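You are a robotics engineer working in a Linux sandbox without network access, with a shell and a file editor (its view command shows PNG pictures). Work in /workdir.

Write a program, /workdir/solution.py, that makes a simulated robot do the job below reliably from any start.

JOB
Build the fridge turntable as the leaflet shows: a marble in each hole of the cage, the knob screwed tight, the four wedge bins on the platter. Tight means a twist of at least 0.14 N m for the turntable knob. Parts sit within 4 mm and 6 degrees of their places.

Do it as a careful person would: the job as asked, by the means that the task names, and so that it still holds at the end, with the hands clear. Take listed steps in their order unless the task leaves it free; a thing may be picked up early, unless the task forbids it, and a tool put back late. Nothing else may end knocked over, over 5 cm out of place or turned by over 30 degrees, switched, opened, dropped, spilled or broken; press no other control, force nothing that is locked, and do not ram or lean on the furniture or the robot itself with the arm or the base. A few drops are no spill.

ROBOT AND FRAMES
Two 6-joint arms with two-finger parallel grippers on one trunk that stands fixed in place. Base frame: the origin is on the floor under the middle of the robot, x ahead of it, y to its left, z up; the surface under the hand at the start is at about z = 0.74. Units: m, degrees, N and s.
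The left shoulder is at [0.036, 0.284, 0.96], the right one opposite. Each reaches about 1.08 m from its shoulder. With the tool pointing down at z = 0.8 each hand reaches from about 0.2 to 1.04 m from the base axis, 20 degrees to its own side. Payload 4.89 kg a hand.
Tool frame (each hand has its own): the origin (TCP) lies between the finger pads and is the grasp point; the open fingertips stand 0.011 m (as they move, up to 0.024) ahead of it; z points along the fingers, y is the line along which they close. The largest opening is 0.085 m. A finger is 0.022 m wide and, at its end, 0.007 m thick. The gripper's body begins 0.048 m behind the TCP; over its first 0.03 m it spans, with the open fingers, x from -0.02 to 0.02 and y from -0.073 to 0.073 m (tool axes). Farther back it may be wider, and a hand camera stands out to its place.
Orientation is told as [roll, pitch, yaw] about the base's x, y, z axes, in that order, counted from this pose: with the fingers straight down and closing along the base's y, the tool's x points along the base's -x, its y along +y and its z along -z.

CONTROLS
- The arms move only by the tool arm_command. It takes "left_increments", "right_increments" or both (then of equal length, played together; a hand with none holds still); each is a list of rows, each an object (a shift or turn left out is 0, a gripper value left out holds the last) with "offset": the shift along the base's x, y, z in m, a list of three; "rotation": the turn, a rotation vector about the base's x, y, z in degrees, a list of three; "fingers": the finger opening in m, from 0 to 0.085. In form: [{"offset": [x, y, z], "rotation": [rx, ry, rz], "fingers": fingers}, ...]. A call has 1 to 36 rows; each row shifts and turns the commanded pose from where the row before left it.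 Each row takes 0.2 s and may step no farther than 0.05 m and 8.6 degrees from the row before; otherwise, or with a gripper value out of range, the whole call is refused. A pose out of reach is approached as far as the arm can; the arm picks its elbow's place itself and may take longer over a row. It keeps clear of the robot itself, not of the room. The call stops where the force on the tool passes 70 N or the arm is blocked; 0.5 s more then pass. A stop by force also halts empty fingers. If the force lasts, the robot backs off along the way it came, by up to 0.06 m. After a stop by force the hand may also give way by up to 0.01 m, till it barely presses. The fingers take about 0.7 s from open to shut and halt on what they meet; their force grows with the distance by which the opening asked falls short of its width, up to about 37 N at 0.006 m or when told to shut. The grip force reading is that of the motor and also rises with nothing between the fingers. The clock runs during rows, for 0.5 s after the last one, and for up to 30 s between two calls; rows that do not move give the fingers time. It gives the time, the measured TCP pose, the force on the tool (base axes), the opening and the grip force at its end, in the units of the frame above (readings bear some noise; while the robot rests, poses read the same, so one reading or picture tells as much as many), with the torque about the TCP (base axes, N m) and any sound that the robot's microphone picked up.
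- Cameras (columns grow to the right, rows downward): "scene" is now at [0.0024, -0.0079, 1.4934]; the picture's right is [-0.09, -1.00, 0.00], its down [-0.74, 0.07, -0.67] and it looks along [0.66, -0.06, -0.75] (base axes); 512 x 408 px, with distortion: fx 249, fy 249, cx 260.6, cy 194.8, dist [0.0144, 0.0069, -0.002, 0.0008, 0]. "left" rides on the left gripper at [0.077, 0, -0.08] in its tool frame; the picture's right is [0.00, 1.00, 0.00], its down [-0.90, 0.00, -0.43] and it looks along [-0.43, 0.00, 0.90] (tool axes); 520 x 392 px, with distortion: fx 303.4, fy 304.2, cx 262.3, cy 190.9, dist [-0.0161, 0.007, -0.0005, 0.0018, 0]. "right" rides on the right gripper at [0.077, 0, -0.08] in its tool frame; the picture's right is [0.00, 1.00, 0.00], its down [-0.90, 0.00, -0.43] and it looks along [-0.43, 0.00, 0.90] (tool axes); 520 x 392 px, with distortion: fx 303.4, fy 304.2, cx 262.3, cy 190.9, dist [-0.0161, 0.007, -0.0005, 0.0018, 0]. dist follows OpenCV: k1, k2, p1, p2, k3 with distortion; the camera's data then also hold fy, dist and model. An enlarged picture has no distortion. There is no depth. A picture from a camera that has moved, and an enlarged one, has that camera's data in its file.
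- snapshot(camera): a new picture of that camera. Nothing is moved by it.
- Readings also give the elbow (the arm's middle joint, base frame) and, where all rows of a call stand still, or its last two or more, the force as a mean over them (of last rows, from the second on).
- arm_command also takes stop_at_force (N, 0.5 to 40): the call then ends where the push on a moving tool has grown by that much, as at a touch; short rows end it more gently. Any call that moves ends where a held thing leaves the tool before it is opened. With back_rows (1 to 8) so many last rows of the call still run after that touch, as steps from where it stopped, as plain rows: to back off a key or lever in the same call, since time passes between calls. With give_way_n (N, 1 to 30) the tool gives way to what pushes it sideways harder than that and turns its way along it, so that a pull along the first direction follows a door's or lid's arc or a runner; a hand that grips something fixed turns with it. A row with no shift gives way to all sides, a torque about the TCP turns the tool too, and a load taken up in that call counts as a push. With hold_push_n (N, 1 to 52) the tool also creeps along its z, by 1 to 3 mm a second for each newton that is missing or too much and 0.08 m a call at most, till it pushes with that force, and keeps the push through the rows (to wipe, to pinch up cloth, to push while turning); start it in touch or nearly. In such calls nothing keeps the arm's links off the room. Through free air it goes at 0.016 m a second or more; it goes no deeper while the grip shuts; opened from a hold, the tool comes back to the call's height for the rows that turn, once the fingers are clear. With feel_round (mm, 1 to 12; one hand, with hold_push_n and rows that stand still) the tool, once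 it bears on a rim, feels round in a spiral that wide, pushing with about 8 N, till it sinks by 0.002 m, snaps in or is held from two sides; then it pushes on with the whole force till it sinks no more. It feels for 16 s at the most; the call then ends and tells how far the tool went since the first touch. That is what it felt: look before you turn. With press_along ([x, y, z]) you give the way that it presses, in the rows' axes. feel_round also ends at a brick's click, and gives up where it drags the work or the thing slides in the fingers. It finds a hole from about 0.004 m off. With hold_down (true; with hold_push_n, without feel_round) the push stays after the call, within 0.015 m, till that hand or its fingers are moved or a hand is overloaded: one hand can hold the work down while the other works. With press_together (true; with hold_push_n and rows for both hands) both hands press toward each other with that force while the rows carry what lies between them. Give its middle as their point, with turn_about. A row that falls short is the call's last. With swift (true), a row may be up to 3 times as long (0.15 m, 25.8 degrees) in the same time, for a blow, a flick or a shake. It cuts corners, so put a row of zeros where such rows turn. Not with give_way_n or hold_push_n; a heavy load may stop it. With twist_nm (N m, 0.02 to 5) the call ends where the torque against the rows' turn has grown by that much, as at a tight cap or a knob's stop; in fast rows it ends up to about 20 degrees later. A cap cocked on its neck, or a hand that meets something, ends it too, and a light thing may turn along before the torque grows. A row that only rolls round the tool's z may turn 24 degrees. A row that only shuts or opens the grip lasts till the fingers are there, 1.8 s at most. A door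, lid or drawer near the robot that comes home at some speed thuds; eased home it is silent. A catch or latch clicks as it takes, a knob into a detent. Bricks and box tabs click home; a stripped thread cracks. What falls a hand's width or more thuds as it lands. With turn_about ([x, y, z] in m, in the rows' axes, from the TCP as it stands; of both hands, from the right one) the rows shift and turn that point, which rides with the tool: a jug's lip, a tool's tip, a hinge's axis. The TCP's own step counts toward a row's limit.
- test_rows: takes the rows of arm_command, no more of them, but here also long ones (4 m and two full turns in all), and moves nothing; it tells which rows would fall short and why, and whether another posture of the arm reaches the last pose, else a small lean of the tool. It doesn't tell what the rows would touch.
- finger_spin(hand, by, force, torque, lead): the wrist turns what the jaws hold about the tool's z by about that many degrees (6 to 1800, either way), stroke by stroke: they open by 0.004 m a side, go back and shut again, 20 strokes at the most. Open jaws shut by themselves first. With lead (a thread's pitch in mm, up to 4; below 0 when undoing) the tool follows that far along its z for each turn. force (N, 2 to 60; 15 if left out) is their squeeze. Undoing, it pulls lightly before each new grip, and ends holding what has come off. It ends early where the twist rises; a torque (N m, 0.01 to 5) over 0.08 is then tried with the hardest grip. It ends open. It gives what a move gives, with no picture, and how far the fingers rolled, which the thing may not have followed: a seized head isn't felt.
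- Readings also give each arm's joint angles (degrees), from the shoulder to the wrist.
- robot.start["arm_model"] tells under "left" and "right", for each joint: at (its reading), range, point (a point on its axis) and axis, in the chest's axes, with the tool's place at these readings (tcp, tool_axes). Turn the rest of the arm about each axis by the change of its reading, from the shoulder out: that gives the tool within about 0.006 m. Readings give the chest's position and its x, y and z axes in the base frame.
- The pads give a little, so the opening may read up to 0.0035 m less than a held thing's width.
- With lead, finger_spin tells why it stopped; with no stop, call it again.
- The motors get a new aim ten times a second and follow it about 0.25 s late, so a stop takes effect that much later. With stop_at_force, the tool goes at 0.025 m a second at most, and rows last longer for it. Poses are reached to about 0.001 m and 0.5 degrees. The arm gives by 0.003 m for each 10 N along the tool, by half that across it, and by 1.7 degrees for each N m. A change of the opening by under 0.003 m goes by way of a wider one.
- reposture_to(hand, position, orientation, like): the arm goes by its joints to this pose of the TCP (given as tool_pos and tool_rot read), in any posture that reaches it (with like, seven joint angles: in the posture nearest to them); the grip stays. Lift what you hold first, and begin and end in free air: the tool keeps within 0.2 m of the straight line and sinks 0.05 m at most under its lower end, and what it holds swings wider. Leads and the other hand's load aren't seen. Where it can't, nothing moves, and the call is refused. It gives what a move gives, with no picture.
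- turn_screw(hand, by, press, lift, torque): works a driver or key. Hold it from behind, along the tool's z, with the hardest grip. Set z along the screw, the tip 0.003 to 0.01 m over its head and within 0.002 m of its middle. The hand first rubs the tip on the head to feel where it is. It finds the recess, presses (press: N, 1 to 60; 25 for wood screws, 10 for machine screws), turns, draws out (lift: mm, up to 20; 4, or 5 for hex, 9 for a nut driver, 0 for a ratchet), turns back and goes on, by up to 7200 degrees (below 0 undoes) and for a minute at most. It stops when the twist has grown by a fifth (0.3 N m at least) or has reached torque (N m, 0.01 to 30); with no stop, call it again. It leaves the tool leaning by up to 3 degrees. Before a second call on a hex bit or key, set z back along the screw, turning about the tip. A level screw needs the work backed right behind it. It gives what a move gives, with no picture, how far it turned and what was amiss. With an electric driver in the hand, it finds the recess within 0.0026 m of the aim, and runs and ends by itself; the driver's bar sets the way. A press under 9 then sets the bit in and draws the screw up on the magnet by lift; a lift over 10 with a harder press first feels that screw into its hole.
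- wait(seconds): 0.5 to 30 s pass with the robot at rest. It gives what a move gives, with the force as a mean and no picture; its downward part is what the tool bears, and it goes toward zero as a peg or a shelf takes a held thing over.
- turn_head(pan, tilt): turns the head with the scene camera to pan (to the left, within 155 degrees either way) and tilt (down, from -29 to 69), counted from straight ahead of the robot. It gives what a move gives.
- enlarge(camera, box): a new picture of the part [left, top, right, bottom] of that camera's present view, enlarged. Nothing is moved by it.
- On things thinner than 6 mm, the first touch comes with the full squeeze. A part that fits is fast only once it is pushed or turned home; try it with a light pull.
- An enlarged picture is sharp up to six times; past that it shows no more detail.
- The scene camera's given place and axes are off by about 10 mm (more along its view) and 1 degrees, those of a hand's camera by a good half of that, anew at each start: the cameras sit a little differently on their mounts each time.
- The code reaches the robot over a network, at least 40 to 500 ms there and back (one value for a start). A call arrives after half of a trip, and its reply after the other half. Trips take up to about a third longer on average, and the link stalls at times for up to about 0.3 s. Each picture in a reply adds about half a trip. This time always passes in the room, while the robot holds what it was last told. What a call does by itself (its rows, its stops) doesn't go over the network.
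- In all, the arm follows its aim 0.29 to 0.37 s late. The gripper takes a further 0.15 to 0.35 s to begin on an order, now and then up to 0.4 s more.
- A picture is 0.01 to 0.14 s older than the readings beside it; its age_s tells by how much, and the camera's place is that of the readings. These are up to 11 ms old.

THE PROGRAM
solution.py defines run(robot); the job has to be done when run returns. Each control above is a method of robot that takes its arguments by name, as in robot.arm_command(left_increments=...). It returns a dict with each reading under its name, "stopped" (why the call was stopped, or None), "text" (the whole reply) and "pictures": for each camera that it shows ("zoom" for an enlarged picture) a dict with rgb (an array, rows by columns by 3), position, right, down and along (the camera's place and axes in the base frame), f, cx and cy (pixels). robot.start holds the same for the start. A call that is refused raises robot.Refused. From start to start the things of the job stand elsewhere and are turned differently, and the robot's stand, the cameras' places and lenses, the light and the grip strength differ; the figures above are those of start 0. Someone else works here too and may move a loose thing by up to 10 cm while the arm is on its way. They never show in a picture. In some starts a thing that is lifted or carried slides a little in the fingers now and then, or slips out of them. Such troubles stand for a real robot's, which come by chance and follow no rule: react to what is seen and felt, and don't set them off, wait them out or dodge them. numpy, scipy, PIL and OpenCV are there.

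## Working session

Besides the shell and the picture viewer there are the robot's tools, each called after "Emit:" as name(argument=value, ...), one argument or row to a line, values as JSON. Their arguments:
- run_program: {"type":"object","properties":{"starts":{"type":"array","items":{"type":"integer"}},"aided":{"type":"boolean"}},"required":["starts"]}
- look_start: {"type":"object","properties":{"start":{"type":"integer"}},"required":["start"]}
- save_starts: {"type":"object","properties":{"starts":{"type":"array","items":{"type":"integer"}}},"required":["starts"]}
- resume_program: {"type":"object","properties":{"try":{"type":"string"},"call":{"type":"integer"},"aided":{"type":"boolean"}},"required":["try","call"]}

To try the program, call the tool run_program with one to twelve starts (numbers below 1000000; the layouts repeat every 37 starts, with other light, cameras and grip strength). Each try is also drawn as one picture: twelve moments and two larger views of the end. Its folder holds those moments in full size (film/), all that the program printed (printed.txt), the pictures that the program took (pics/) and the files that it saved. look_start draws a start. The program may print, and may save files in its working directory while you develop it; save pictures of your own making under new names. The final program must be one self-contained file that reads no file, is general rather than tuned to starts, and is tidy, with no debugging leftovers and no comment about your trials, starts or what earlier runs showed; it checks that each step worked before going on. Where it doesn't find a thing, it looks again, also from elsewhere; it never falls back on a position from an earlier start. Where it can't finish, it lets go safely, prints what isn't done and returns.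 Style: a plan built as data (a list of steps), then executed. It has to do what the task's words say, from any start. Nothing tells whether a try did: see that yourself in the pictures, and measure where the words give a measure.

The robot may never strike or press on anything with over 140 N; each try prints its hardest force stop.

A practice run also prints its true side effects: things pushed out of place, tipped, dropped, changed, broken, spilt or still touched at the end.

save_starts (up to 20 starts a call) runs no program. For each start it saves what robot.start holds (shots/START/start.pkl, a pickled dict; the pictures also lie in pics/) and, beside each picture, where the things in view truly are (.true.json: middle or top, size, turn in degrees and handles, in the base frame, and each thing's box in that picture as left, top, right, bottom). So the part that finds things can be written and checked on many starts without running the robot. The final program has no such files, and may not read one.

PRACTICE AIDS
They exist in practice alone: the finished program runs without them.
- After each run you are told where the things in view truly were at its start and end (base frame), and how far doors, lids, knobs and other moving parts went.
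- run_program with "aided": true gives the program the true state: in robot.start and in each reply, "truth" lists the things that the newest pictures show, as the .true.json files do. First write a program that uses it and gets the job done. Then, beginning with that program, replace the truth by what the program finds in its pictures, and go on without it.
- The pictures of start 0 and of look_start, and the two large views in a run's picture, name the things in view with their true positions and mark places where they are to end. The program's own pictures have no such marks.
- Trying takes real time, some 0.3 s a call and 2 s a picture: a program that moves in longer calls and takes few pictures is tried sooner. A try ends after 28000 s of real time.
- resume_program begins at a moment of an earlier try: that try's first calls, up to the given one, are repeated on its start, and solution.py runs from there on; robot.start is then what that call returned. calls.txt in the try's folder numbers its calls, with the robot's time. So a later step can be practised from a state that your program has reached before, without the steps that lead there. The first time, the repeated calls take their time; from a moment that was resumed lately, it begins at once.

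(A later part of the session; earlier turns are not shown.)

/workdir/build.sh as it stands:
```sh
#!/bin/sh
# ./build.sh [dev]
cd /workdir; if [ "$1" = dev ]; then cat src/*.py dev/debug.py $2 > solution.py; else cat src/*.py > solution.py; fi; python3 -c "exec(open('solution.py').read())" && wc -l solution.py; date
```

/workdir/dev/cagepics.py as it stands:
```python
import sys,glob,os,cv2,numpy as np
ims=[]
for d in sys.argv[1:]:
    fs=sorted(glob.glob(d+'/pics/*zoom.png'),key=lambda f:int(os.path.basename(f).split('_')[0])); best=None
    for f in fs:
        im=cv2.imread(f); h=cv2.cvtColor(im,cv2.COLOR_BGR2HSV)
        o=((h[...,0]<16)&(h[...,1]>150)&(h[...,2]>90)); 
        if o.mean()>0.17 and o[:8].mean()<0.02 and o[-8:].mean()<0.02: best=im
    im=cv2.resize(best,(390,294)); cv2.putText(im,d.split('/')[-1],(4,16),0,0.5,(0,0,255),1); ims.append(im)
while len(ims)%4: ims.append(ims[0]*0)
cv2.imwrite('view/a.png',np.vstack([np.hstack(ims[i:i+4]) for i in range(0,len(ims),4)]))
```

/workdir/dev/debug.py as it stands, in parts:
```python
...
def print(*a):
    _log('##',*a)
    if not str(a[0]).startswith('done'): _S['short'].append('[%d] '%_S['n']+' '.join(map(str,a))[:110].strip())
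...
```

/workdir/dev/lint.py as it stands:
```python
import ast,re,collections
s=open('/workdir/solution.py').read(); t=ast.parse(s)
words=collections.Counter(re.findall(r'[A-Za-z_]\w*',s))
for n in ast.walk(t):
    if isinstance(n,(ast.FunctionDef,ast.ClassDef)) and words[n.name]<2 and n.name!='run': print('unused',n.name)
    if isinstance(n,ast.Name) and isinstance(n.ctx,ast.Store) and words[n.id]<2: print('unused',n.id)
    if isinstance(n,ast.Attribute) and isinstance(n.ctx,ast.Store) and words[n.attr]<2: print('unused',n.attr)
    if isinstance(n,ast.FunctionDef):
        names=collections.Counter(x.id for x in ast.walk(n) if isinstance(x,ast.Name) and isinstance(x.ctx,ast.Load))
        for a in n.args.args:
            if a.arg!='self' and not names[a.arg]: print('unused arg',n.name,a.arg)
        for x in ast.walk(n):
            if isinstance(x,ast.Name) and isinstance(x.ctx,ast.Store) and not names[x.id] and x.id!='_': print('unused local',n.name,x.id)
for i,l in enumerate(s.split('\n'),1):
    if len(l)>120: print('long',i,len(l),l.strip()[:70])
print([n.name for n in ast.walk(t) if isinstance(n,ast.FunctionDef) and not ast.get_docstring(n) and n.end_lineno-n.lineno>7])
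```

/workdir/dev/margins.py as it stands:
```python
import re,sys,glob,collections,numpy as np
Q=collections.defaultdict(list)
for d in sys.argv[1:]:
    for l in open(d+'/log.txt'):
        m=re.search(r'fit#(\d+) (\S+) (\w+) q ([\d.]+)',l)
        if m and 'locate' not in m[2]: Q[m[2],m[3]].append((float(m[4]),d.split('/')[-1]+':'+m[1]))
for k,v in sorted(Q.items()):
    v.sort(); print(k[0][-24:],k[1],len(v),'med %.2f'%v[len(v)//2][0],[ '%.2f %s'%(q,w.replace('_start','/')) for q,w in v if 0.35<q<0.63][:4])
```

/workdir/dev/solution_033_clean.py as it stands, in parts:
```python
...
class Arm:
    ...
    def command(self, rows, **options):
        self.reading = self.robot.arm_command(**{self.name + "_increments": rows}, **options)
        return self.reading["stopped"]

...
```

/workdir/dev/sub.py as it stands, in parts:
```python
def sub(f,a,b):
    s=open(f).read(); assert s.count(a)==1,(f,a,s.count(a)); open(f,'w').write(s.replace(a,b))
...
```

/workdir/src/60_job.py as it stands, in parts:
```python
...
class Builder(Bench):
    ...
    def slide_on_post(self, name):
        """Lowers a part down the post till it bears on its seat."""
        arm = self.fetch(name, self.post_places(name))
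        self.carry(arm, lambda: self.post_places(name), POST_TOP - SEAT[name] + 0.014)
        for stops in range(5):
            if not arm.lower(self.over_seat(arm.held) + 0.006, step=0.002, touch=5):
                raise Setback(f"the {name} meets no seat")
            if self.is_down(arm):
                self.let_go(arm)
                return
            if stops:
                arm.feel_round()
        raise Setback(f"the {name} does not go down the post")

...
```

```bash
cd /workdir && ./build.sh; python3 - <<'EOF'
import glob,re,collections,numpy as np
D=collections.defaultdict(list)
for f in sorted(glob.glob('runs/040_*/log.txt')):
    for m in re.finditer(r'ISDOWN (\w+) was (\S+) now (\S+) tilt (\S+) (.*)',open(f).read()):
        D[m[1]].append((float(m[2]),float(m[3]),float(m[4])))
        if m[5]!='True' or abs(float(m[2])-float(m[3]))>1.5: print(f,m[0])
for k,v in D.items(): v=np.array(v); print(k,len(v),v.min(0),v.max(0))
EOF
grep -h " take " runs/040_*/log.txt | awk '$NF<7' | cut -c1-120; python3 dev/margins.py runs/040_* | cut -c1-150 | head -30
```

```text
1857 solution.py
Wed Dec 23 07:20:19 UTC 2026
runs/040_start2167/log.txt ISDOWN cage was 81.1 now 81.2 tilt 0.4 False
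runs/040_start2167/log.txt ISDOWN cage was 70.5 now 71.2 tilt 0.6 False
runs/040_start2167/log.txt ISDOWN cage was 17.6 now 17.4 tilt 0.7 False
runs/040_start2167/log.txt ISDOWN platter was 38.3 now 38.4 tilt 0.1 False
runs/040_start2167/log.txt ISDOWN platter was 19.9 now 20.7 tilt 0.1 False
runs/040_start2167/log.txt ISDOWN spacer was -0.3 now 1.9 tilt 3.5 True
runs/040_start2174/log.txt ISDOWN cage was 80.8 now 80.8 tilt 0.2 False
runs/040_start2176/log.txt ISDOWN platter was 8.9 now 14.3 tilt 0.1 the platter lies askew in the fingers
runs/040_start2176/log.txt ISDOWN platter was -0.1 now 5.5 tilt 0.2 the platter lies askew in the fingers
runs/040_start2176/log.txt ISDOWN bin was -1.1 now 4.6 tilt 0.2 the bin lies askew in the fingers
runs/040_start2176/log.txt ISDOWN bin was -0.6 now 1.1 tilt 3.6 True
cage 16 [-0.4 -0.2  0.2] [81.1 81.2  0.7]
platter 15 [-0.7 -0.6  0.1] [38.3 38.4  0.4]
spacer 12 [-1.2 -0.4  0.3] [2.7 3.4 3.5]
bin 48 [-1.1 -0.5  0. ] [1.  4.6 3.6]
[249 598s]   take right marble [ 901.5 -100.6  750.6] lean 12 posture 0.743 -13 open 0.036 gap 4.6
[211 425s]   take right marble [731.2 -21.  756. ] lean 0 posture 0.672 3 open 0.036 gap 4.3
[252 520s]   take left marble [864.8  32.2 756. ] lean 0 posture 0.785 5 open 0.036 gap 4.3
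[173 357s]   take left marble [854.4  34.1 758.2] lean 0 posture 0.775 -43 open 0.036 gap 3.9
[199 410s]   take left marble [864.3  70.8 758.2] lean 0 posture 0.769 3 open 0.036 gap 3.9
[252 511s]   take left marble [924.8  78.1 758.7] lean 12 posture 0.771 1 open 0.036 gap 4.3
[278 561s]   take left marble [878.9 120.7 758.5] lean 0 posture 0.764 -1 open 0.036 gap 4.2
[198 481s]   take left marble [680.9 111.2 749.8] lean 35 posture 0.735 10 open 0.036 gap 4.6
[256 550s]   take right marble [1006.9 -139.2  750.8] lean 24 posture 0.788 -9 open 0.036 gap 3.0
[169 384s]   take left marble [829.   39.3 756.6] lean 0 posture 0.750 5 open 0.036 gap 4.7
[194 439s]   take left marble [788.3  50.7 756.3] lean 0 posture 0.708 5 open 0.036 gap 4.4
[145 297s]   take right marble [830.6 -48.  759.2] lean 0 posture 0.747 -5 open 0.036 gap 4.6
[194 401s]   take right marble [794.5  13.  758.9] lean 0 posture 0.744 3 open 0.036 gap 4.2
[223 469s]   take right marble [ 875.8 -189.3  749.9] lean 24 posture 0.727 -83 open 0.036 gap 1.9
[248 523s]   take right marble [ 896.8 -147.8  757.6] lean 0 posture 0.772 3 open 0.036 gap 3.0
attempt/has_bins platter 50 med 0.84 []
carry/follow_turntable base 120 med 0.87 []
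check_hold/<genexpr> bin 288 med 0.90 ['0.38 040/2176:182', '0.38 040/2179:181', '0.40 040/2176:167', '0.40 040/2176:184']
check_hold/<genexpr> cage 32 med 0.94 []
check_hold/<genexpr> knob 12 med 0.90 []
check_hold/<genexpr> marble 96 med 0.86 []
check_hold/<genexpr> platter 30 med 0.78 ['0.45 040/2176:107', '0.49 040/2176:109']
check_hold/<genexpr> spacer 24 med 1.00 []
fetch/inspect board 33 med 0.98 []
rntable/follow_turntable base 8 med 0.93 ['0.59 040/2177:135']
has_bins/sits bin 240 med 0.83 ['0.56 040/2176:192', '0.58 040/2167:161', '0.59 040/2176:191', '0.59 040/2179:153']
inspect/measure base 12 med 1.00 []
inspect/measure bin 50 med 0.96 []
inspect/measure cage 25 med 1.00 []
inspect/measure knob 13 med 0.81 ['0.62 040/2173:119']
inspect/measure marble 3 med 0.85 []
inspect/measure platter 12 med 0.88 []
inspect/measure spacer 14 med 0.89 []
inspect/triangulate marble 192 med 0.85 []
is_seated/sits cage 220 med 0.95 []
is_seated/sits knob 48 med 1.00 []
is_seated/sits platter 24 med 0.92 []
is_seated/sits spacer 32 med 0.97 []
s_tight/follow_turntable base 12 med 0.94 []
ready/calibrate cage 288 med 1.00 []
traddle/follow_turntable base 12 med 0.92 []
take/measure bin 50 med 0.88 []
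take/measure cage 13 med 1.00 []
take/measure knob 13 med 0.98 []
take/measure marble 96 med 0.82 ['0.50 040/2178:84', '0.52 040/2170:99', '0.58 040/2176:90', '0.60 040/2167:104']
```

```bash
cd /workdir && grep -h "check_hold.*platter" runs/040_*/log.txt | awk '{printf "%s ",$7}'; echo; grep "check_hold.*\(platter\|bin\)" runs/040_start2176/log.txt | sed 's/check_hold.<genexpr>//' | cut -c1-125 | sed -n '1,3p;16,27p'; cat dev/mshow.py; python3 dev/mshow.py 040_start2176:106 040_start2176:107 040_start2176:109 040_start2176:182 040_start2178:84 040_start2170:99
```

```text
0.79 0.80 0.78 0.77 0.79 0.78 0.82 0.82 0.82 0.84 0.84 0.84 0.75 0.77 0.76 0.75 0.72 0.68 0.72 0.45 0.72 0.49 0.86 0.85 0.82 0.76 0.80 0.78 0.78 0.78 
[311 686s]   fit#106  platter q 0.72 at [696.8 -85.7 881.8] moved [-0.3 -0.8 -0.3] tilt 0.1 yaw 0.2 col 0.82 
[317 703s]   fit#107  platter q 0.45 at [699.5 -86.6 800.7] moved [ 4.2 -1.8 -8.6] tilt 3.9 yaw -0.2 col 0.86 
[319 707s]   fit#108  platter q 0.72 at [695.5 -84.8 803.9] moved [0.2 0.  0.1] tilt 0.2 yaw 0.2 col 0.82 
[452 1171s]   fit#154  bin q 0.89 at [750.6 -30.5 802.2] moved [ 3.1 -2.4 -4.7] tilt 0.5 yaw 0.1 col 0.81 
[473 1227s]   fit#163  bin q 0.82 at [ 628.1 -151.9  839. ] moved [-0.1 -0.8  0.3] tilt 0.6 yaw 179.9 col 0.79 
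[473 1227s]   fit#164  bin q 0.57 at [ 622.3 -147.8  838.1] moved [-3.1  0.3 -0.7] tilt 10.2 yaw -179.9 col 0.77 
[473 1227s]   fit#165  bin q 0.83 at [ 628.1 -151.9  839. ] moved [-3.   1.9  0.3] tilt 0.6 yaw 179.9 col 0.79 
[481 1245s]   fit#166  bin q 0.43 at [ 643.5 -138.4  801.2] moved [ 2.6 -0.7 -5. ] tilt 12.2 yaw 180.0 col 0.70 
[481 1245s]   fit#167  bin q 0.40 at [ 643.4 -136.7  802. ] moved [ 5.3 -1.9 -4.2] tilt 12.6 yaw 179.9 col 0.69 
[481 1245s]   fit#168  bin q 0.43 at [ 643.5 -142.2  799. ] moved [-0.2 -1.7 -7.2] tilt 11.7 yaw -179.7 col 0.73 
[500 1299s]   fit#179  bin q 0.92 at [628.9 -19.7 837.3] moved [ 1.  -1.1 -0.5] tilt 0.1 yaw 91.6 col 0.71 
[500 1299s]   fit#180  bin q 0.92 at [628.9 -19.7 837.3] moved [-1.9 -3.9 -0.5] tilt 0.1 yaw 91.6 col 0.71 
[500 1299s]   fit#181  bin q 0.92 at [628.9 -19.7 837.3] moved [ 3.7  1.9 -0.5] tilt 0.1 yaw 91.6 col 0.71 
[506 1313s]   fit#182  bin q 0.38 at [639.8 -28.9 801.4] moved [ 0.6  1.5 -4.9] tilt 7.4 yaw 92.5 col 0.70 
[506 1313s]   fit#183  bin q 0.91 at [640.8 -31.7 797.6] moved [-1.2 -4.2 -8.7] tilt 3.6 yaw 90.1 col 0.72 
import sys; exec(open('/workdir/dev/lib.py').read())
cols=int(sys.argv[1]); ims=[]; C={}
for a in sys.argv[2:]:
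    run,k,*col=a.split(':'); 
    if run not in C: C[run]=load_fits(run)
    f=C[run][int(k)]; v=view_of(f)
    ims.append(overlay(v,[(f['name'],f['pose'])] if f['name'] else f['things']))
    cv2.putText(ims[-1],a,(5,20),0,0.6,(255,0,0),2)
    for c in col: ims.append(np.dstack([v.colours[c]*255]*3).astype(np.uint8))
sheet(ims,cols)Traceback (most recent call last):
  File "/workdir/dev/mshow.py", line 2, in <module>
    cols=int(sys.argv[1]); ims=[]; C={}
ValueError: invalid literal for int() with base 10: '040_start2176:106'
```

View /workdir/view/a.png

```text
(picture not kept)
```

```bash
cd /workdir && awk '/take right cage|take left cage/{p=1} /done: cage/{p=0} p' runs/040_start2167/log.txt | grep -v "fit#.*sits\|ISDOWN" | sed "s/'stopped in row \([0-9]*\)[^']*'/stop\1/; s/arm_command//; s/check_hold.<genexpr>//" | cut -c1-230 | head -24; grep "mount\|inspect/measure base" runs/040_start2167/log.txt | cut -c1-140; python3 dev/mshow.py 2 040_start2178:84 040_start2170:99
```

```text
[47 92s]   take right cage [ 567.  -265.6  743.4] lean 35 posture 0.576 -3 open 0.05 gap 30.0
[50 100s]   fit#20 take/measure cage q 1.00 at [ 566.9 -265.8  748.9] moved [-0.2 -0.2  0. ] tilt 0.0 yaw -2.9 col 0.71 
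[53 108s]      right {'stop_at_force': 4.0} [0.572, -0.266, 0.7737] [0.1, 35.0, -2.8] F [0.3, 1.1, 0.3] Tz -0.02 w 0.0505 []
[54 111s]   taken w 0.034
[57 123s]   fit#21  cage q 0.93 at [631.6 -65.1 867.1] moved [-0.1 -0.8  0.1] tilt 0.2 yaw 15.1 col 0.56 
[60 133s]      right {'stop_at_force': 5} [0.6375, -0.0619, 0.8648] [-0.1, 35.3, 15.2] F [-0.5, -1.1, 0.0] Tz -0.01 w 0.0337 ["stopped in row 16 (right hand): the force on the tool changed by as much as was asked; the commanded po
[62 134s]   fit#22  cage q 0.97 at [632.3 -63.7 840.1] moved [-0.1  0.4 -5.6] tilt 0.4 yaw 15.1 col 0.56 
[64 137s]   fit#23  cage q 0.97 at [632.3 -63.7 839.9] moved [-0.1  0.5 -0.1] tilt 0.4 yaw 15.1 col 0.56 
[65 142s]      right {'stop_at_force': 5} [0.6376, -0.0624, 0.8543] [-0.1, 35.4, 15.2] F [-1.9, -2.1, -2.0] Tz 0.01 w 0.0337 ["stopped in row 7 (right hand): the force on the tool changed by as much as was asked; the commanded pos
[67 143s]   fit#24  cage q 0.97 at [632.2 -64.1 830.1] moved [ 0.  -0.3 -5.3] tilt 0.6 yaw 15.1 col 0.56 
[69 146s]   fit#25  cage q 0.97 at [632.3 -64.2 830.3] moved [ 0.1 -0.2  0.3] tilt 0.6 yaw 15.1 col 0.55 
[70 161s]      right {'hold_push_n': 5, 'feel_round': 3, 'press_along': [0, 0, -1]} [0.6376, -0.0622, 0.8208] [-0.2, 35.5, 15.2] F [-3.9, -4.4, 0.9] Tz 0.01 w 0.0337 []
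[72 166s]      right {'stop_at_force': 5} [0.6377, -0.0622, 0.8011] [-0.1, 35.5, 15.2] F [-2.6, -2.9, -1.8] Tz 0.04 w 0.0337 ["stopped in row 14 (right hand): the force on the tool changed by as much as was asked; the commanded po
[74 168s]   fit#26  cage q 0.95 at [632.5 -64.2 776.3] moved [ 0.  -0.  -5.7] tilt 0.7 yaw 15.1 col 0.55 
[76 172s]   fit#27  cage q 0.94 at [632.5 -64.3 776.3] moved [-0.  -0.  -0.3] tilt 0.7 yaw 15.1 col 0.55 
[77 197s]      right {'hold_push_n': 5, 'feel_round': 3, 'press_along': [0, 0, -1]} [0.6362, -0.0626, 0.7837] [0.3, 34.1, 14.2] F [-2.9, -2.3, 4.7] Tz 0.11 w 0.0337 ['the right tool went since the first touch: [-0.0015, -0.0004, -
[79 201s]      right {'stop_at_force': 5} [0.6363, -0.0626, 0.7837] [0.2, 34.2, 14.2] F [-3.4, -3.2, 1.3] Tz 0.0 w 0.0337 ["stopped in row 3 (right hand): the force on the tool changed by as much as was asked; the commanded pose n
[81 202s]   fit#28  cage q 0.97 at [631.6 -64.5 758.8] moved [ 0.1 -0.3 -5.4] tilt 0.3 yaw 13.9 col 0.50 
[31 64s]   mount [ 5.1 -2.4 -5.4] [-0.38, -0.04, -0.29] [ 566.9 -265.6  739.9] 0.98 6
[35 74s]   fit#16 inspect/measure base q 0.96 at [631.9 -64.4 791.4] moved [-0.1 -0.4  0. ] tilt 0.0 yaw 0.0 col 1.00 
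[105 263s]   mount [ 2.7 -0.5 -0.7] [-0.71, 0.02, 0.39] [630.8 -64.  749.6] 0.93 6
```

View /workdir/view/a.png

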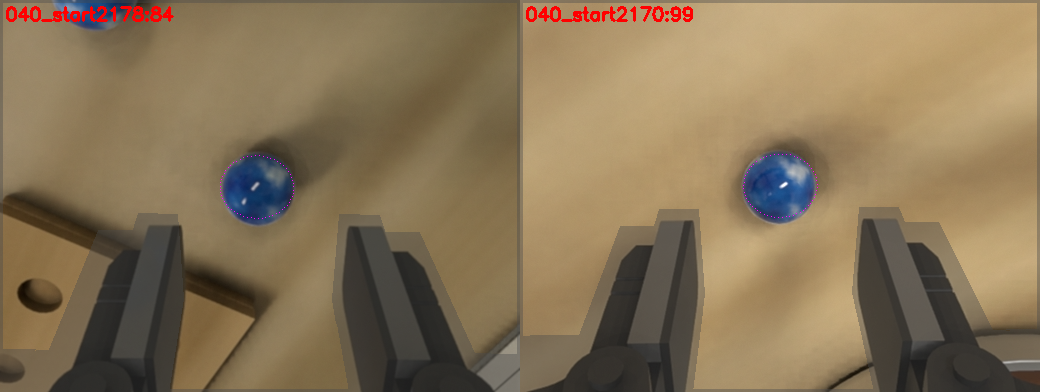

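```bash
cd /workdir/src && python3 - <<'EOF'
import sys; sys.path.insert(0,'../dev')
from sub import sub
sub('60_job.py','for stops in range(5):','for stops in range(7):')
EOF
cd .. && ./build.sh && python3 dev/lint.py; grep -n "open(\|pickle\|truth\|_log" solution.py; cp solution.py dev/solution_041_clean.py; cp -r src dev/src_041; diff dev/solution_031_clean.py solution.py | grep -c '^[<>]'; python3 -c "print([3034+l for l in (8,12,13,14,15,16,17,18,19,20,22,23)], 3034%37)"
```

```text
1857 solution.py
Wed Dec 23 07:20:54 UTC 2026
['run', '__init__', '__init__', '__init__']
57
[3042, 3046, 3047, 3048, 3049, 3050, 3051, 3052, 3053, 3054, 3056, 3057] 0
```

Emit:
run_program(
  starts=[3042,3046,3047,3048,3049,3050,3051,3052,3053,3054,3056,3057],
)

```text
start 3042: the program ran to its end; ended at 1193 s after 480 calls; force stops 0; side effects: none; picture: runs/041_start3042/film.png
truly, at the start (base frame, m): turntable base middle [0.65, 0.012, 0.792], turned -89.0 degrees; marble cage middle [0.596, -0.223, 0.749], turned -76.0 degrees; marble middle [0.87, -0.289, 0.75], turned -77.0 degrees; marble middle [0.526, -0.039, 0.75], turned 84.0 degrees; marble middle [0.77, -0.187, 0.75], turned -88.0 degrees; marble middle [0.878, 0.143, 0.75], turned -140.0 degrees; marble middle [0.858, -0.011, 0.75], turned 11.0 degrees; marble middle [0.866, -0.236, 0.75], turned 71.0 degrees; marble middle [0.707, -0.105, 0.75], turned -172.0 degrees; marble middle [0.794, -0.192, 0.75], turned -52.0 degrees; turntable platter middle [0.575, 0.264, 0.765], turned 89.0 degrees; spacer middle [0.872, -0.134, 0.746], turned -90.0 degrees; wedge bin middle [0.508, -0.412, 0.767], turned 136.0 degrees; wedge bin middle [0.703, -0.417, 0.767], turned 80.0 degrees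; wedge bin middle [0.775, 0.239, 0.767], turned -120.0 degrees; wedge bin middle [0.967, 0.365, 0.767], turned 59.0 degrees
truly, at the end (base frame, m): turntable platter middle [0.65, 0.012, 0.795], turned 59.0 degrees; spacer middle [0.65, 0.012, 0.826], turned -77.0 degrees; wedge bin middle [0.669, -0.063, 0.801], turned -120.0 degrees; wedge bin middle [0.724, 0.032, 0.801], turned -31.0 degrees; wedge bin middle [0.574, -0.007, 0.801], turned 149.0 degrees; wedge bin middle [0.63, 0.085, 0.801], turned 60.0 degrees; turntable knob middle [0.65, 0.012, 0.848], turned -111.0 degrees
done: parts found
done: cage on the post
done: both hand cameras calibrated
done: marble 1 in the cage
done: marble 2 in the cage
done: marble 3 in the cage
done: marble 4 in the cage
done: marble 5 in the cage
done: marble 6 in the cage
done: marble 7 in the cage
done: marble 8 in the cage
done: room for the platter
done: platter on the marbles
done: spacer on the post
done: knob on the thread
done: knob screwed tight
done: bin 1 on the platter
done: bin 2 on the platter
done: bin 3 on the platter
done: bin 4 on the platter

start 3046: the program ran to its end; ended at 1444 s after 573 calls; force stops 0; side effects: none; picture: runs/041_start3046/film.png
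truly, at the start (base frame, m): turntable base middle [0.446, 0.114, 0.792], turned 81.0 degrees; marble cage middle [0.57, -0.1, 0.749], turned -90.0 degrees; marble middle [0.751, -0.098, 0.75], turned 60.0 degrees; marble middle [0.628, 0.076, 0.75], turned 6.0 degrees; marble middle [0.452, -0.079, 0.75], turned 16.0 degrees; marble middle [0.825, 0.062, 0.75], turned -55.0 degrees; marble middle [0.742, 0.159, 0.759], turned 164.0 degrees; marble middle [0.82, -0.11, 0.75], turned -132.0 degrees; marble middle [0.686, -0.167, 0.75], turned 85.0 degrees; marble middle [0.695, -0.078, 0.75], turned 60.0 degrees; turntable platter middle [0.494, 0.387, 0.765], turned -94.0 degrees; spacer middle [0.637, 0.141, 0.746], turned 109.0 degrees; wedge bin middle [0.413, -0.258, 0.767], turned -177.0 degrees; wedge bin middle [0.719, -0.294, 0.767], turned 124.0 degrees; wedge bin middle [0.766, 0.289, 0.767], turned -70.0 degrees; wedge bin middle [0.923, 0.331, 0.767], turned 49.0 degrees
truly, at the end (base frame, m): turntable platter middle [0.446, 0.115, 0.795], turned -144.0 degrees; spacer middle [0.446, 0.115, 0.826], turned 41.0 degrees; wedge bin middle [0.522, 0.101, 0.801], turned -56.0 degrees; wedge bin middle [0.434, 0.039, 0.801], turned -144.0 degrees; wedge bin middle [0.369, 0.13, 0.801], turned 125.0 degrees; wedge bin middle [0.458, 0.19, 0.801], turned 36.0 degrees; turntable knob middle [0.446, 0.114, 0.848], turned -115.0 degrees; chilli jar middle [0.553, -0.891, 0.779], turned -113.0 degrees
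done: parts found
done: cage on the post
done: both hand cameras calibrated
done: marble 1 in the cage
done: marble 2 in the cage
done: marble 3 in the cage
done: marble 4 in the cage
done: marble 5 in the cage
done: marble 6 in the cage
done: marble 7 in the cage
done: marble 8 in the cage
done: room for the platter
done: platter on the marbles
  setback: the spacer slipped out of the left hand
  setback: the spacer is no longer where it was seen
done: spacer on the post
done: knob on the thread
done: knob screwed tight
done: bin 1 on the platter
done: bin 2 on the platter
done: bin 3 on the platter
done: bin 4 on the platter

start 3047: the program ran to its end; ended at 1121 s after 472 calls; force stops 0; side effects: none; picture: runs/041_start3047/film.png
truly, at the start (base frame, m): turntable base middle [0.735, -0.05, 0.792], turned -90.0 degrees; marble cage middle [0.671, -0.261, 0.749], turned -97.0 degrees; marble middle [0.875, -0.161, 0.75], turned -176.0 degrees; marble middle [0.855, -0.229, 0.75], turned -23.0 degrees; marble middle [0.609, -0.12, 0.75], turned 153.0 degrees; marble middle [0.796, -0.312, 0.75], turned -34.0 degrees; marble middle [0.965, 0.217, 0.75], turned 157.0 degrees; marble middle [0.98, -0.008, 0.75], turned 156.0 degrees; marble middle [0.914, -0.262, 0.75], turned -129.0 degrees; turntable platter middle [0.645, 0.214, 0.765], turned 125.0 degrees; spacer middle [0.81, -0.168, 0.746], turned -101.0 degrees; wedge bin middle [0.572, -0.418, 0.767], turned 94.0 degrees; wedge bin middle [0.921, -0.414, 0.767], turned 14.0 degrees; wedge bin middle [0.93, 0.126, 0.767], turned -102.0 degrees; wedge bin middle [0.91, 0.325, 0.767], turned 16.0 degrees; turntable knob middle [0.804, -0.248, 0.755], turned 73.0 degrees
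truly, at the end (base frame, m): turntable platter middle [0.734, -0.05, 0.795], turned 102.0 degrees; spacer middle [0.734, -0.05, 0.826], turned -89.0 degrees; wedge bin middle [0.692, -0.114, 0.801], turned -168.0 degrees; wedge bin middle [0.798, -0.092, 0.801], turned -79.0 degrees; wedge bin middle [0.672, -0.006, 0.801], turned 102.0 degrees; wedge bin middle [0.777, 0.015, 0.801], turned 12.0 degrees; turntable knob middle [0.734, -0.049, 0.848], turned -128.0 degrees
done: parts found
done: cage on the post
done: both hand cameras calibrated
done: marble 1 in the cage
done: marble 2 in the cage
done: marble 3 in the cage
done: marble 4 in the cage
done: marble 5 in the cage
done: marble 6 in the cage
done: marble 7 in the cage
done: marble 8 in the cage
done: room for the platter
done: platter on the marbles
done: spacer on the post
done: knob on the thread
done: knob screwed tight
done: bin 1 on the platter
done: bin 2 on the platter
done: bin 3 on the platter
done: bin 4 on the platter

start 3048: the program ran to its end; ended at 1428 s after 575 calls; force stops 0; side effects: none; picture: runs/041_start3048/film.png
truly, at the start (base frame, m): turntable base middle [0.562, -0.072, 0.792], turned -93.0 degrees; marble cage middle [0.584, -0.307, 0.749], turned -88.0 degrees; marble middle [0.389, -0.21, 0.75], turned 42.0 degrees; marble middle [0.814, -0.266, 0.75], turned 119.0 degrees; marble middle [0.702, -0.217, 0.75], turned 122.0 degrees; marble middle [0.739, -0.158, 0.759], turned -59.0 degrees; marble middle [0.715, 0.063, 0.75], turned 100.0 degrees; marble middle [0.823, -0.122, 0.75], turned -158.0 degrees; marble middle [0.752, -0.342, 0.75], turned 58.0 degrees; marble middle [0.703, -0.269, 0.75], turned 128.0 degrees; turntable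 platter middle [0.554, 0.247, 0.765], turned 136.0 degrees; spacer middle [0.829, -0.201, 0.746], turned 111.0 degrees; wedge bin middle [0.404, -0.422, 0.767], turned 165.0 degrees; wedge bin middle [0.715, -0.493, 0.767], turned -165.0 degrees; wedge bin middle [0.807, 0.096, 0.767], turned -69.0 degrees; wedge bin middle [0.823, 0.258, 0.767], turned 9.0 degrees
truly, at the end (base frame, m): turntable platter middle [0.562, -0.072, 0.795], turned 103.0 degrees; spacer middle [0.561, -0.072, 0.826], turned 120.0 degrees; wedge bin middle [0.52, -0.137, 0.801], turned -168.0 degrees; wedge bin middle [0.628, -0.114, 0.801], turned -78.0 degrees; wedge bin middle [0.603, -0.008, 0.801], turned 13.0 degrees; wedge bin middle [0.498, -0.032, 0.801], turned 103.0 degrees; turntable knob middle [0.562, -0.072, 0.848], turned 5.0 degrees
done: parts found
done: cage on the post
done: both hand cameras calibrated
done: marble 1 in the cage
done: marble 2 in the cage
done: marble 3 in the cage
done: marble 4 in the cage
done: marble 5 in the cage
done: marble 6 in the cage
done: marble 7 in the cage
done: marble 8 in the cage
done: room for the platter
  setback: the platter slipped out of the left hand
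done: platter on the marbles
  setback: the spacer is no longer where it was seen
done: spacer on the post
done: knob on the thread
done: knob screwed tight
done: bin 1 on the platter
done: bin 2 on the platter
done: bin 3 on the platter
done: bin 4 on the platter

start 3049: the program ran to its end; ended at 1188 s after 477 calls; force stops 0; side effects: none; picture: runs/041_start3049/film.png
truly, at the start (base frame, m): turntable base middle [0.579, 0.095, 0.792], turned -91.0 degrees; marble cage middle [0.49, -0.109, 0.749], turned -91.0 degrees; marble middle [0.711, 0.137, 0.759], turned 2.0 degrees; marble middle [0.835, 0.127, 0.75], turned -67.0 degrees; marble middle [0.686, -0.025, 0.75], turned 108.0 degrees; marble middle [0.64, -0.101, 0.75], turned 26.0 degrees; marble middle [0.448, 0.135, 0.75], turned 41.0 degrees; marble middle [0.397, 0.062, 0.75], turned 95.0 degrees; marble middle [0.698, -0.101, 0.75], turned 65.0 degrees; marble middle [0.863, 0.245, 0.75], turned 67.0 degrees; turntable platter middle [0.55, 0.366, 0.765], turned 57.0 degrees; spacer middle [0.736, -0.017, 0.746], turned 2.0 degrees; wedge bin middle [0.503, -0.276, 0.767], turned 160.0 degrees; wedge bin middle [0.659, -0.268, 0.767], turned -80.0 degrees; wedge bin middle [0.778, 0.269, 0.767], turned -89.0 degrees; wedge bin middle [0.931, 0.412, 0.767], turned 122.0 degrees
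truly, at the end (base frame, m): turntable platter middle [0.579, 0.095, 0.795], turned 29.0 degrees; spacer middle [0.579, 0.095, 0.826], turned 2.0 degrees; wedge bin middle [0.557, 0.02, 0.801], turned -151.0 degrees; wedge bin middle [0.652, 0.073, 0.801], turned -61.0 degrees; wedge bin middle [0.505, 0.118, 0.801], turned 119.0 degrees; wedge bin middle [0.6, 0.17, 0.801], turned 29.0 degrees; turntable knob middle [0.579, 0.095, 0.848], turned 25.0 degrees; chilli jar middle [0.553, -0.891, 0.779], turned -113.0 degrees
done: parts found
done: cage on the post
done: both hand cameras calibrated
done: marble 1 in the cage
done: marble 2 in the cage
done: marble 3 in the cage
done: marble 4 in the cage
done: marble 5 in the cage
done: marble 6 in the cage
done: marble 7 in the cage
done: marble 8 in the cage
done: room for the platter
done: platter on the marbles
done: spacer on the post
done: knob on the thread
done: knob screwed tight
done: bin 1 on the platter
done: bin 2 on the platter
done: bin 3 on the platter
done: bin 4 on the platter

start 3050: the program ran to its end; ended at 1360 s after 493 calls; force stops 0; side effects: none; picture: runs/041_start3050/film.png
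truly, at the start (base frame, m): turntable base middle [0.585, -0.1, 0.792], turned -90.0 degrees; marble cage middle [0.554, -0.303, 0.749], turned -28.0 degrees; marble middle [0.727, -0.154, 0.756], turned 61.0 degrees; marble middle [0.736, -0.211, 0.75], turned -85.0 degrees; marble middle [0.801, -0.303, 0.75], turned -116.0 degrees; marble middle [0.752, -0.313, 0.75], turned -161.0 degrees; marble middle [0.847, 0.153, 0.75], turned -38.0 degrees; marble middle [0.808, -0.246, 0.75], turned -126.0 degrees; marble middle [0.822, -0.089, 0.75], turned 140.0 degrees; marble middle [0.756, -0.26, 0.75], turned -150.0 degrees; turntable platter middle [0.547, 0.138, 0.765], turned 106.0 degrees; spacer middle [0.607, -0.524, 0.746], turned 123.0 degrees; wedge bin middle [0.479, -0.49, 0.767], turned 69.0 degrees; wedge bin middle [0.742, -0.48, 0.767], turned 172.0 degrees; wedge bin middle [0.764, 0.06, 0.767], turned -97.0 degrees; wedge bin middle [0.653, 0.36, 0.767], turned 100.0 degrees
truly, at the end (base frame, m): turntable platter middle [0.585, -0.099, 0.795], turned 86.0 degrees; spacer middle [0.585, -0.099, 0.826], turned 163.0 degrees; wedge bin middle [0.635, -0.158, 0.801], turned -94.0 degrees; wedge bin middle [0.527, -0.149, 0.801], turned 176.0 degrees; wedge bin middle [0.535, -0.04, 0.801], turned 85.0 degrees; wedge bin middle [0.643, -0.049, 0.801], turned -5.0 degrees; turntable knob middle [0.584, -0.099, 0.848], turned -140.0 degrees
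done: parts found
done: cage on the post
done: both hand cameras calibrated
done: marble 1 in the cage
done: marble 2 in the cage
done: marble 3 in the cage
done: marble 4 in the cage
done: marble 5 in the cage
done: marble 6 in the cage
done: marble 7 in the cage
done: marble 8 in the cage
done: room for the platter
done: platter on the marbles
done: spacer on the post
done: knob on the thread
done: knob screwed tight
done: bin 1 on the platter
done: bin 2 on the platter
done: bin 3 on the platter
done: bin 4 on the platter

start 3051: the program ran to its end; ended at 1171 s after 481 calls; force stops 0; side effects: none; picture: runs/041_start3051/film.png
truly, at the start (base frame, m): turntable base middle [0.684, 0.125, 0.792], turned -78.0 degrees; marble cage middle [0.68, -0.087, 0.749], turned -89.0 degrees; marble middle [0.933, 0.139, 0.75], turned 140.0 degrees; marble middle [0.87, -0.062, 0.75], turned 62.0 degrees; marble middle [0.849, -0.155, 0.75], turned 9.0 degrees; marble middle [0.924, -0.06, 0.75], turned -65.0 degrees; marble middle [0.93, -0.001, 0.75], turned -6.0 degrees; marble middle [0.883, -0.01, 0.75], turned 88.0 degrees; marble middle [0.919, -0.137, 0.75], turned 95.0 degrees; marble middle [0.496, -0.022, 0.75], turned 124.0 degrees; turntable platter middle [0.548, 0.403, 0.765], turned 80.0 degrees; spacer middle [0.814, -0.035, 0.746], turned -105.0 degrees; wedge bin middle [0.487, -0.206, 0.767], turned -145.0 degrees; wedge bin middle [0.742, -0.253, 0.767], turned -117.0 degrees; wedge bin middle [0.888, 0.265, 0.767], turned -91.0 degrees; wedge bin middle [0.819, 0.46, 0.767], turned -179.0 degrees
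truly, at the end (base frame, m): turntable platter middle [0.684, 0.124, 0.795], turned 44.0 degrees; spacer middle [0.684, 0.124, 0.826], turned -91.0 degrees; wedge bin middle [0.762, 0.124, 0.801], turned -46.0 degrees; wedge bin middle [0.684, 0.049, 0.801], turned -136.0 degrees; wedge bin middle [0.606, 0.125, 0.801], turned 134.0 degrees; wedge bin middle [0.684, 0.2, 0.801], turned 45.0 degrees; turntable knob middle [0.684, 0.125, 0.848], turned 79.0 degrees
done: parts found
done: cage on the post
done: both hand cameras calibrated
done: marble 1 in the cage
done: marble 2 in the cage
done: marble 3 in the cage
done: marble 4 in the cage
done: marble 5 in the cage
done: marble 6 in the cage
done: marble 7 in the cage
done: marble 8 in the cage
done: room for the platter
done: platter on the marbles
done: spacer on the post
done: knob on the thread
done: knob screwed tight
done: bin 1 on the platter
done: bin 2 on the platter
done: bin 3 on the platter
done: bin 4 on the platter

start 3052: the program ran to its end; ended at 1342 s after 512 calls; force stops 0; side effects: none; picture: runs/041_start3052/film.png
truly, at the start (base frame, m): turntable base middle [0.683, -0.104, 0.792], turned -88.0 degrees; marble cage middle [0.684, -0.289, 0.749], turned -94.0 degrees; marble middle [0.871, -0.218, 0.75], turned -124.0 degrees; marble middle [0.815, -0.252, 0.75], turned 131.0 degrees; marble middle [0.816, -0.204, 0.75], turned 145.0 degrees; marble middle [0.443, -0.219, 0.75], turned -104.0 degrees; marble middle [0.731, -0.019, 0.75], turned -115.0 degrees; marble middle [0.898, 0.178, 0.75], turned -82.0 degrees; marble middle [0.926, -0.09, 0.75], turned -38.0 degrees; marble middle [0.874, -0.113, 0.759], turned 82.0 degrees; turntable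 platter middle [0.672, 0.154, 0.765], turned -80.0 degrees; spacer middle [0.553, -0.066, 0.746], turned 174.0 degrees; wedge bin middle [0.628, -0.46, 0.767], turned -114.0 degrees; wedge bin middle [0.761, -0.44, 0.767], turned -91.0 degrees; wedge bin middle [0.883, 0.088, 0.767], turned -85.0 degrees; wedge bin middle [0.908, 0.286, 0.767], turned -39.0 degrees
truly, at the end (base frame, m): turntable platter middle [0.682, -0.104, 0.795], turned -107.0 degrees; spacer middle [0.682, -0.104, 0.826], turned 171.0 degrees; wedge bin middle [0.751, -0.068, 0.801], turned -16.0 degrees; wedge bin middle [0.719, -0.172, 0.801], turned -107.0 degrees; wedge bin middle [0.614, -0.141, 0.801], turned 162.0 degrees; wedge bin middle [0.644, -0.035, 0.801], turned 74.0 degrees; turntable knob middle [0.683, -0.104, 0.848], turned -18.0 degrees
done: parts found
done: cage on the post
done: both hand cameras calibrated
done: marble 1 in the cage
done: marble 2 in the cage
done: marble 3 in the cage
done: marble 4 in the cage
done: marble 5 in the cage
done: marble 6 in the cage
done: marble 7 in the cage
done: marble 8 in the cage
done: room for the platter
done: platter on the marbles
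done: spacer on the post
done: knob on the thread
done: knob screwed tight
  setback: the bin is no longer where it was seen
done: bin 1 on the platter
done: bin 2 on the platter
done: bin 3 on the platter
done: bin 4 on the platter

start 3053: the program ran to its end; ended at 1191 s after 476 calls; force stops 0; side effects: none; picture: runs/041_start3053/film.png
truly, at the start (base frame, m): turntable base middle [0.735, 0.05, 0.792], turned -90.0 degrees; marble cage middle [0.72, -0.15, 0.749], turned -90.0 degrees; marble middle [0.838, -0.065, 0.75], turned 14.0 degrees; marble middle [0.843, -0.149, 0.75], turned -137.0 degrees; marble middle [0.593, 0.074, 0.75], turned -145.0 degrees; marble middle [0.891, -0.171, 0.75], turned 28.0 degrees; marble middle [0.959, -0.205, 0.75], turned 131.0 degrees; marble middle [0.771, -0.052, 0.75], turned 53.0 degrees; marble middle [0.963, -0.09, 0.75], turned -161.0 degrees; marble middle [0.911, -0.057, 0.75], turned 52.0 degrees; turntable platter middle [0.587, 0.301, 0.765], turned 98.0 degrees; spacer middle [0.943, -0.309, 0.746], turned 56.0 degrees; wedge bin middle [0.644, -0.329, 0.767], turned 109.0 degrees; wedge bin middle [0.848, -0.288, 0.767], turned -90.0 degrees; wedge bin middle [0.979, 0.229, 0.767], turned -81.0 degrees; wedge bin middle [0.938, 0.412, 0.767], turned 159.0 degrees
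truly, at the end (base frame, m): turntable platter middle [0.734, 0.05, 0.795], turned 76.0 degrees; spacer middle [0.734, 0.05, 0.826], turned 87.0 degrees; wedge bin middle [0.773, -0.015, 0.801], turned -105.0 degrees; wedge bin middle [0.669, 0.011, 0.801], turned 165.0 degrees; wedge bin middle [0.8, 0.088, 0.801], turned -14.0 degrees; wedge bin middle [0.696, 0.116, 0.801], turned 77.0 degrees; turntable knob middle [0.735, 0.05, 0.848], turned -44.0 degrees
done: parts found
done: cage on the post
done: both hand cameras calibrated
done: marble 1 in the cage
done: marble 2 in the cage
done: marble 3 in the cage
done: marble 4 in the cage
done: marble 5 in the cage
done: marble 6 in the cage
done: marble 7 in the cage
done: marble 8 in the cage
done: room for the platter
done: platter on the marbles
done: spacer on the post
done: knob on the thread
done: knob screwed tight
done: bin 1 on the platter
done: bin 2 on the platter
done: bin 3 on the platter
done: bin 4 on the platter

start 3054: the program ran to its end; ended at 1246 s after 526 calls; force stops 0; side effects: none; picture: runs/041_start3054/film.png
truly, at the start (base frame, m): turntable base middle [0.6, 0.107, 0.792], turned -103.0 degrees; marble cage middle [0.546, -0.175, 0.749], turned -54.0 degrees; marble middle [0.803, 0.073, 0.759], turned -78.0 degrees; marble middle [0.705, -0.025, 0.75], turned -3.0 degrees; marble middle [0.826, -0.04, 0.75], turned 55.0 degrees; marble middle [0.771, -0.031, 0.75], turned -69.0 degrees; marble middle [0.746, 0.178, 0.759], turned -175.0 degrees; marble middle [0.551, -0.037, 0.75], turned -63.0 degrees; marble middle [0.867, 0.037, 0.75], turned -59.0 degrees; marble middle [0.693, -0.102, 0.75], turned 156.0 degrees; turntable platter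 middle [0.592, 0.388, 0.765], turned -134.0 degrees; spacer middle [0.811, -0.172, 0.746], turned 66.0 degrees; wedge bin middle [0.619, -0.367, 0.767], turned -176.0 degrees; wedge bin middle [0.758, -0.312, 0.767], turned -1.0 degrees; wedge bin middle [0.867, 0.316, 0.767], turned 63.0 degrees; wedge bin middle [0.921, 0.461, 0.767], turned 3.0 degrees
truly, at the end (base frame, m): turntable platter middle [0.6, 0.108, 0.795], turned -168.0 degrees; spacer middle [0.6, 0.108, 0.826], turned 92.0 degrees; wedge bin middle [0.556, 0.043, 0.801], turned -168.0 degrees; wedge bin middle [0.664, 0.065, 0.801], turned -78.0 degrees; wedge bin middle [0.642, 0.174, 0.801], turned 12.0 degrees; wedge bin middle [0.534, 0.149, 0.801], turned 102.0 degrees; turntable knob middle [0.6, 0.107, 0.848], turned 71.0 degrees
done: parts found
done: cage on the post
done: both hand cameras calibrated
done: marble 1 in the cage
done: marble 2 in the cage
done: marble 3 in the cage
done: marble 4 in the cage
done: marble 5 in the cage
done: marble 6 in the cage
done: marble 7 in the cage
done: marble 8 in the cage
done: room for the platter
done: platter on the marbles
done: spacer on the post
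done: knob on the thread
done: knob screwed tight
  setback: the bin is no longer where it was seen
done: bin 1 on the platter
done: bin 2 on the platter
done: bin 3 on the platter
done: bin 4 on the platter

start 3056: the program ran to its end; ended at 1454 s after 519 calls; force stops 0; side effects: none; picture: runs/041_start3056/film.png
truly, at the start (base frame, m): turntable base middle [0.572, -0.027, 0.792], turned 177.0 degrees; marble cage middle [0.579, -0.253, 0.749], turned -173.0 degrees; marble middle [0.988, 0.118, 0.75], turned -51.0 degrees; marble middle [0.722, 0.081, 0.75], turned -64.0 degrees; marble middle [0.874, -0.158, 0.75], turned 108.0 degrees; marble middle [0.713, -0.141, 0.75], turned 49.0 degrees; marble middle [0.697, 0.286, 0.75], turned 111.0 degrees; marble middle [0.851, -0.208, 0.75], turned -125.0 degrees; marble middle [0.757, -0.31, 0.75], turned 40.0 degrees; marble middle [0.702, -0.206, 0.75], turned 13.0 degrees; turntable platter middle [0.498, 0.224, 0.765], turned 21.0 degrees; spacer middle [0.757, -0.228, 0.746], turned 158.0 degrees; wedge bin middle [0.597, -0.427, 0.767], turned 104.0 degrees; wedge bin middle [0.767, -0.416, 0.767], turned 137.0 degrees; wedge bin middle [0.835, 0.162, 0.767], turned -99.0 degrees; wedge bin middle [0.905, 0.343, 0.767], turned -6.0 degrees
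truly, at the end (base frame, m): turntable platter middle [0.572, -0.027, 0.795], turned -2.0 degrees; spacer middle [0.572, -0.027, 0.826], turned 170.0 degrees; wedge bin middle [0.624, -0.083, 0.801], turned -92.0 degrees; wedge bin middle [0.517, -0.079, 0.801], turned 178.0 degrees; wedge bin middle [0.63, 0.026, 0.801], turned -2.0 degrees; wedge bin middle [0.519, 0.03, 0.801], turned 88.0 degrees; turntable knob middle [0.571, -0.027, 0.848], turned -71.0 degrees
done: parts found
done: cage on the post
done: both hand cameras calibrated
done: marble 1 in the cage
done: marble 2 in the cage
done: marble 3 in the cage
done: marble 4 in the cage
done: marble 5 in the cage
done: marble 6 in the cage
done: marble 7 in the cage
done: marble 8 in the cage
done: room for the platter
done: platter on the marbles
done: spacer on the post
done: knob on the thread
done: knob screwed tight
done: bin 1 on the platter
done: bin 2 on the platter
done: bin 3 on the platter
done: bin 4 on the platter

start 3057: the program ran to its end; ended at 1257 s after 494 calls; force stops 0; side effects: none; picture: runs/041_start3057/film.png
truly, at the start (base frame, m): turntable base middle [0.735, -0.1, 0.792], turned -90.0 degrees; marble cage middle [0.61, -0.312, 0.749], turned -75.0 degrees; marble middle [0.802, 0.006, 0.75], turned -117.0 degrees; marble middle [0.869, -0.089, 0.759], turned 37.0 degrees; marble middle [0.932, -0.191, 0.75], turned -70.0 degrees; marble middle [0.779, -0.22, 0.75], turned 103.0 degrees; marble middle [0.839, -0.3, 0.75], turned -110.0 degrees; marble middle [0.617, -0.103, 0.75], turned 42.0 degrees; marble middle [0.89, -0.388, 0.75], turned 152.0 degrees; marble middle [0.951, -0.413, 0.75], turned -136.0 degrees; turntable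 platter middle [0.655, 0.154, 0.765], turned -50.0 degrees; spacer middle [0.835, -0.244, 0.746], turned 166.0 degrees; wedge bin middle [0.532, -0.547, 0.767], turned -122.0 degrees; wedge bin middle [0.794, -0.431, 0.767], turned -96.0 degrees; wedge bin middle [0.931, 0.105, 0.767], turned -105.0 degrees; wedge bin middle [0.926, 0.379, 0.767], turned 84.0 degrees
truly, at the end (base frame, m): turntable platter middle [0.735, -0.1, 0.795], turned -58.0 degrees; spacer middle [0.735, -0.1, 0.826], turned 180.0 degrees; wedge bin middle [0.81, -0.118, 0.801], turned -58.0 degrees; wedge bin middle [0.718, -0.174, 0.801], turned -148.0 degrees; wedge bin middle [0.662, -0.082, 0.801], turned 122.0 degrees; wedge bin middle [0.752, -0.024, 0.801], turned 32.0 degrees; turntable knob middle [0.735, -0.1, 0.848], turned 33.0 degrees
done: parts found
done: cage on the post
done: both hand cameras calibrated
done: marble 1 in the cage
done: marble 2 in the cage
done: marble 3 in the cage
done: marble 4 in the cage
done: marble 5 in the cage
done: marble 6 in the cage
done: marble 7 in the cage
done: marble 8 in the cage
done: room for the platter
done: platter on the marbles
done: spacer on the post
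done: knob on the thread
done: knob screwed tight
done: bin 1 on the platter
done: bin 2 on the platter
done: bin 3 on the platter
done: bin 4 on the platter
```

```bash
cd /workdir && python3 dev/cagepics.py runs/041_start*; python3 - <<'EOF'
import numpy as np
E={3042:((.65,.012,59),[(.669,-.063,-120),(.724,.032,-31),(.574,-.007,149),(.63,.085,60)]),
3046:((.446,.115,-144),[(.522,.101,-56),(.434,.039,-144),(.369,.13,125),(.458,.19,36)]),
3047:((.734,-.05,102),[(.692,-.114,-168),(.798,-.092,-79),(.672,-.006,102),(.777,.015,12)]),
3048:((.562,-.072,103),[(.52,-.137,-168),(.628,-.114,-78),(.603,-.008,13),(.498,-.032,103)]),
3049:((.579,.095,29),[(.557,.02,-151),(.652,.073,-61),(.505,.118,119),(.6,.17,29)]),
3050:((.585,-.099,86),[(.635,-.158,-94),(.527,-.149,176),(.535,-.04,85),(.643,-.049,-5)]),
3051:((.684,.124,44),[(.762,.124,-46),(.684,.049,-136),(.606,.125,134),(.684,.2,45)]),
3052:((.682,-.104,-107),[(.751,-.068,-16),(.719,-.172,-107),(.614,-.141,162),(.644,-.035,74)]),
3053:((.734,.05,76),[(.773,-.015,-105),(.669,.011,165),(.8,.088,-14),(.696,.116,77)]),
3054:((.6,.108,-168),[(.556,.043,-168),(.664,.065,-78),(.642,.174,12),(.534,.149,102)]),
3056:((.572,-.027,-2),[(.624,-.083,-92),(.517,-.079,178),(.63,.026,-2),(.519,.03,88)]),
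3057:((.735,-.1,-58),[(.81,-.118,-58),(.718,-.174,-148),(.662,-.082,122),(.752,-.024,32)])}
for s,(p,B) in E.items():
    o=[]
    for x,y,a in B:
        d=(a-p[2]+45)%90-45; n=np.radians(a-d+45); o.append((np.hypot(x-p[0]-.0769*np.cos(n),y-p[1]-.0769*np.sin(n))*1000,abs(d)))
    print(s,np.max(o,axis=0).round(1),end='; ')
EOF
cmp solution.py runs/041_start3057/solution.py && echo identical
```

```text
3042 [2.1 1. ]; 3046 [3.1 2. ]; 3047 [3.3 1. ]; 3048 [1.5 1. ]; 3049 [1.8 0. ]; 3050 [1.1 1. ]; 3051 [2.3 1. ]; 3052 [2.2 1. ]; 3053 [1.6 1. ]; 3054 [2.2 0. ]; 3056 [1.8 0. ]; 3057 [2.1 0. ]; identical
```

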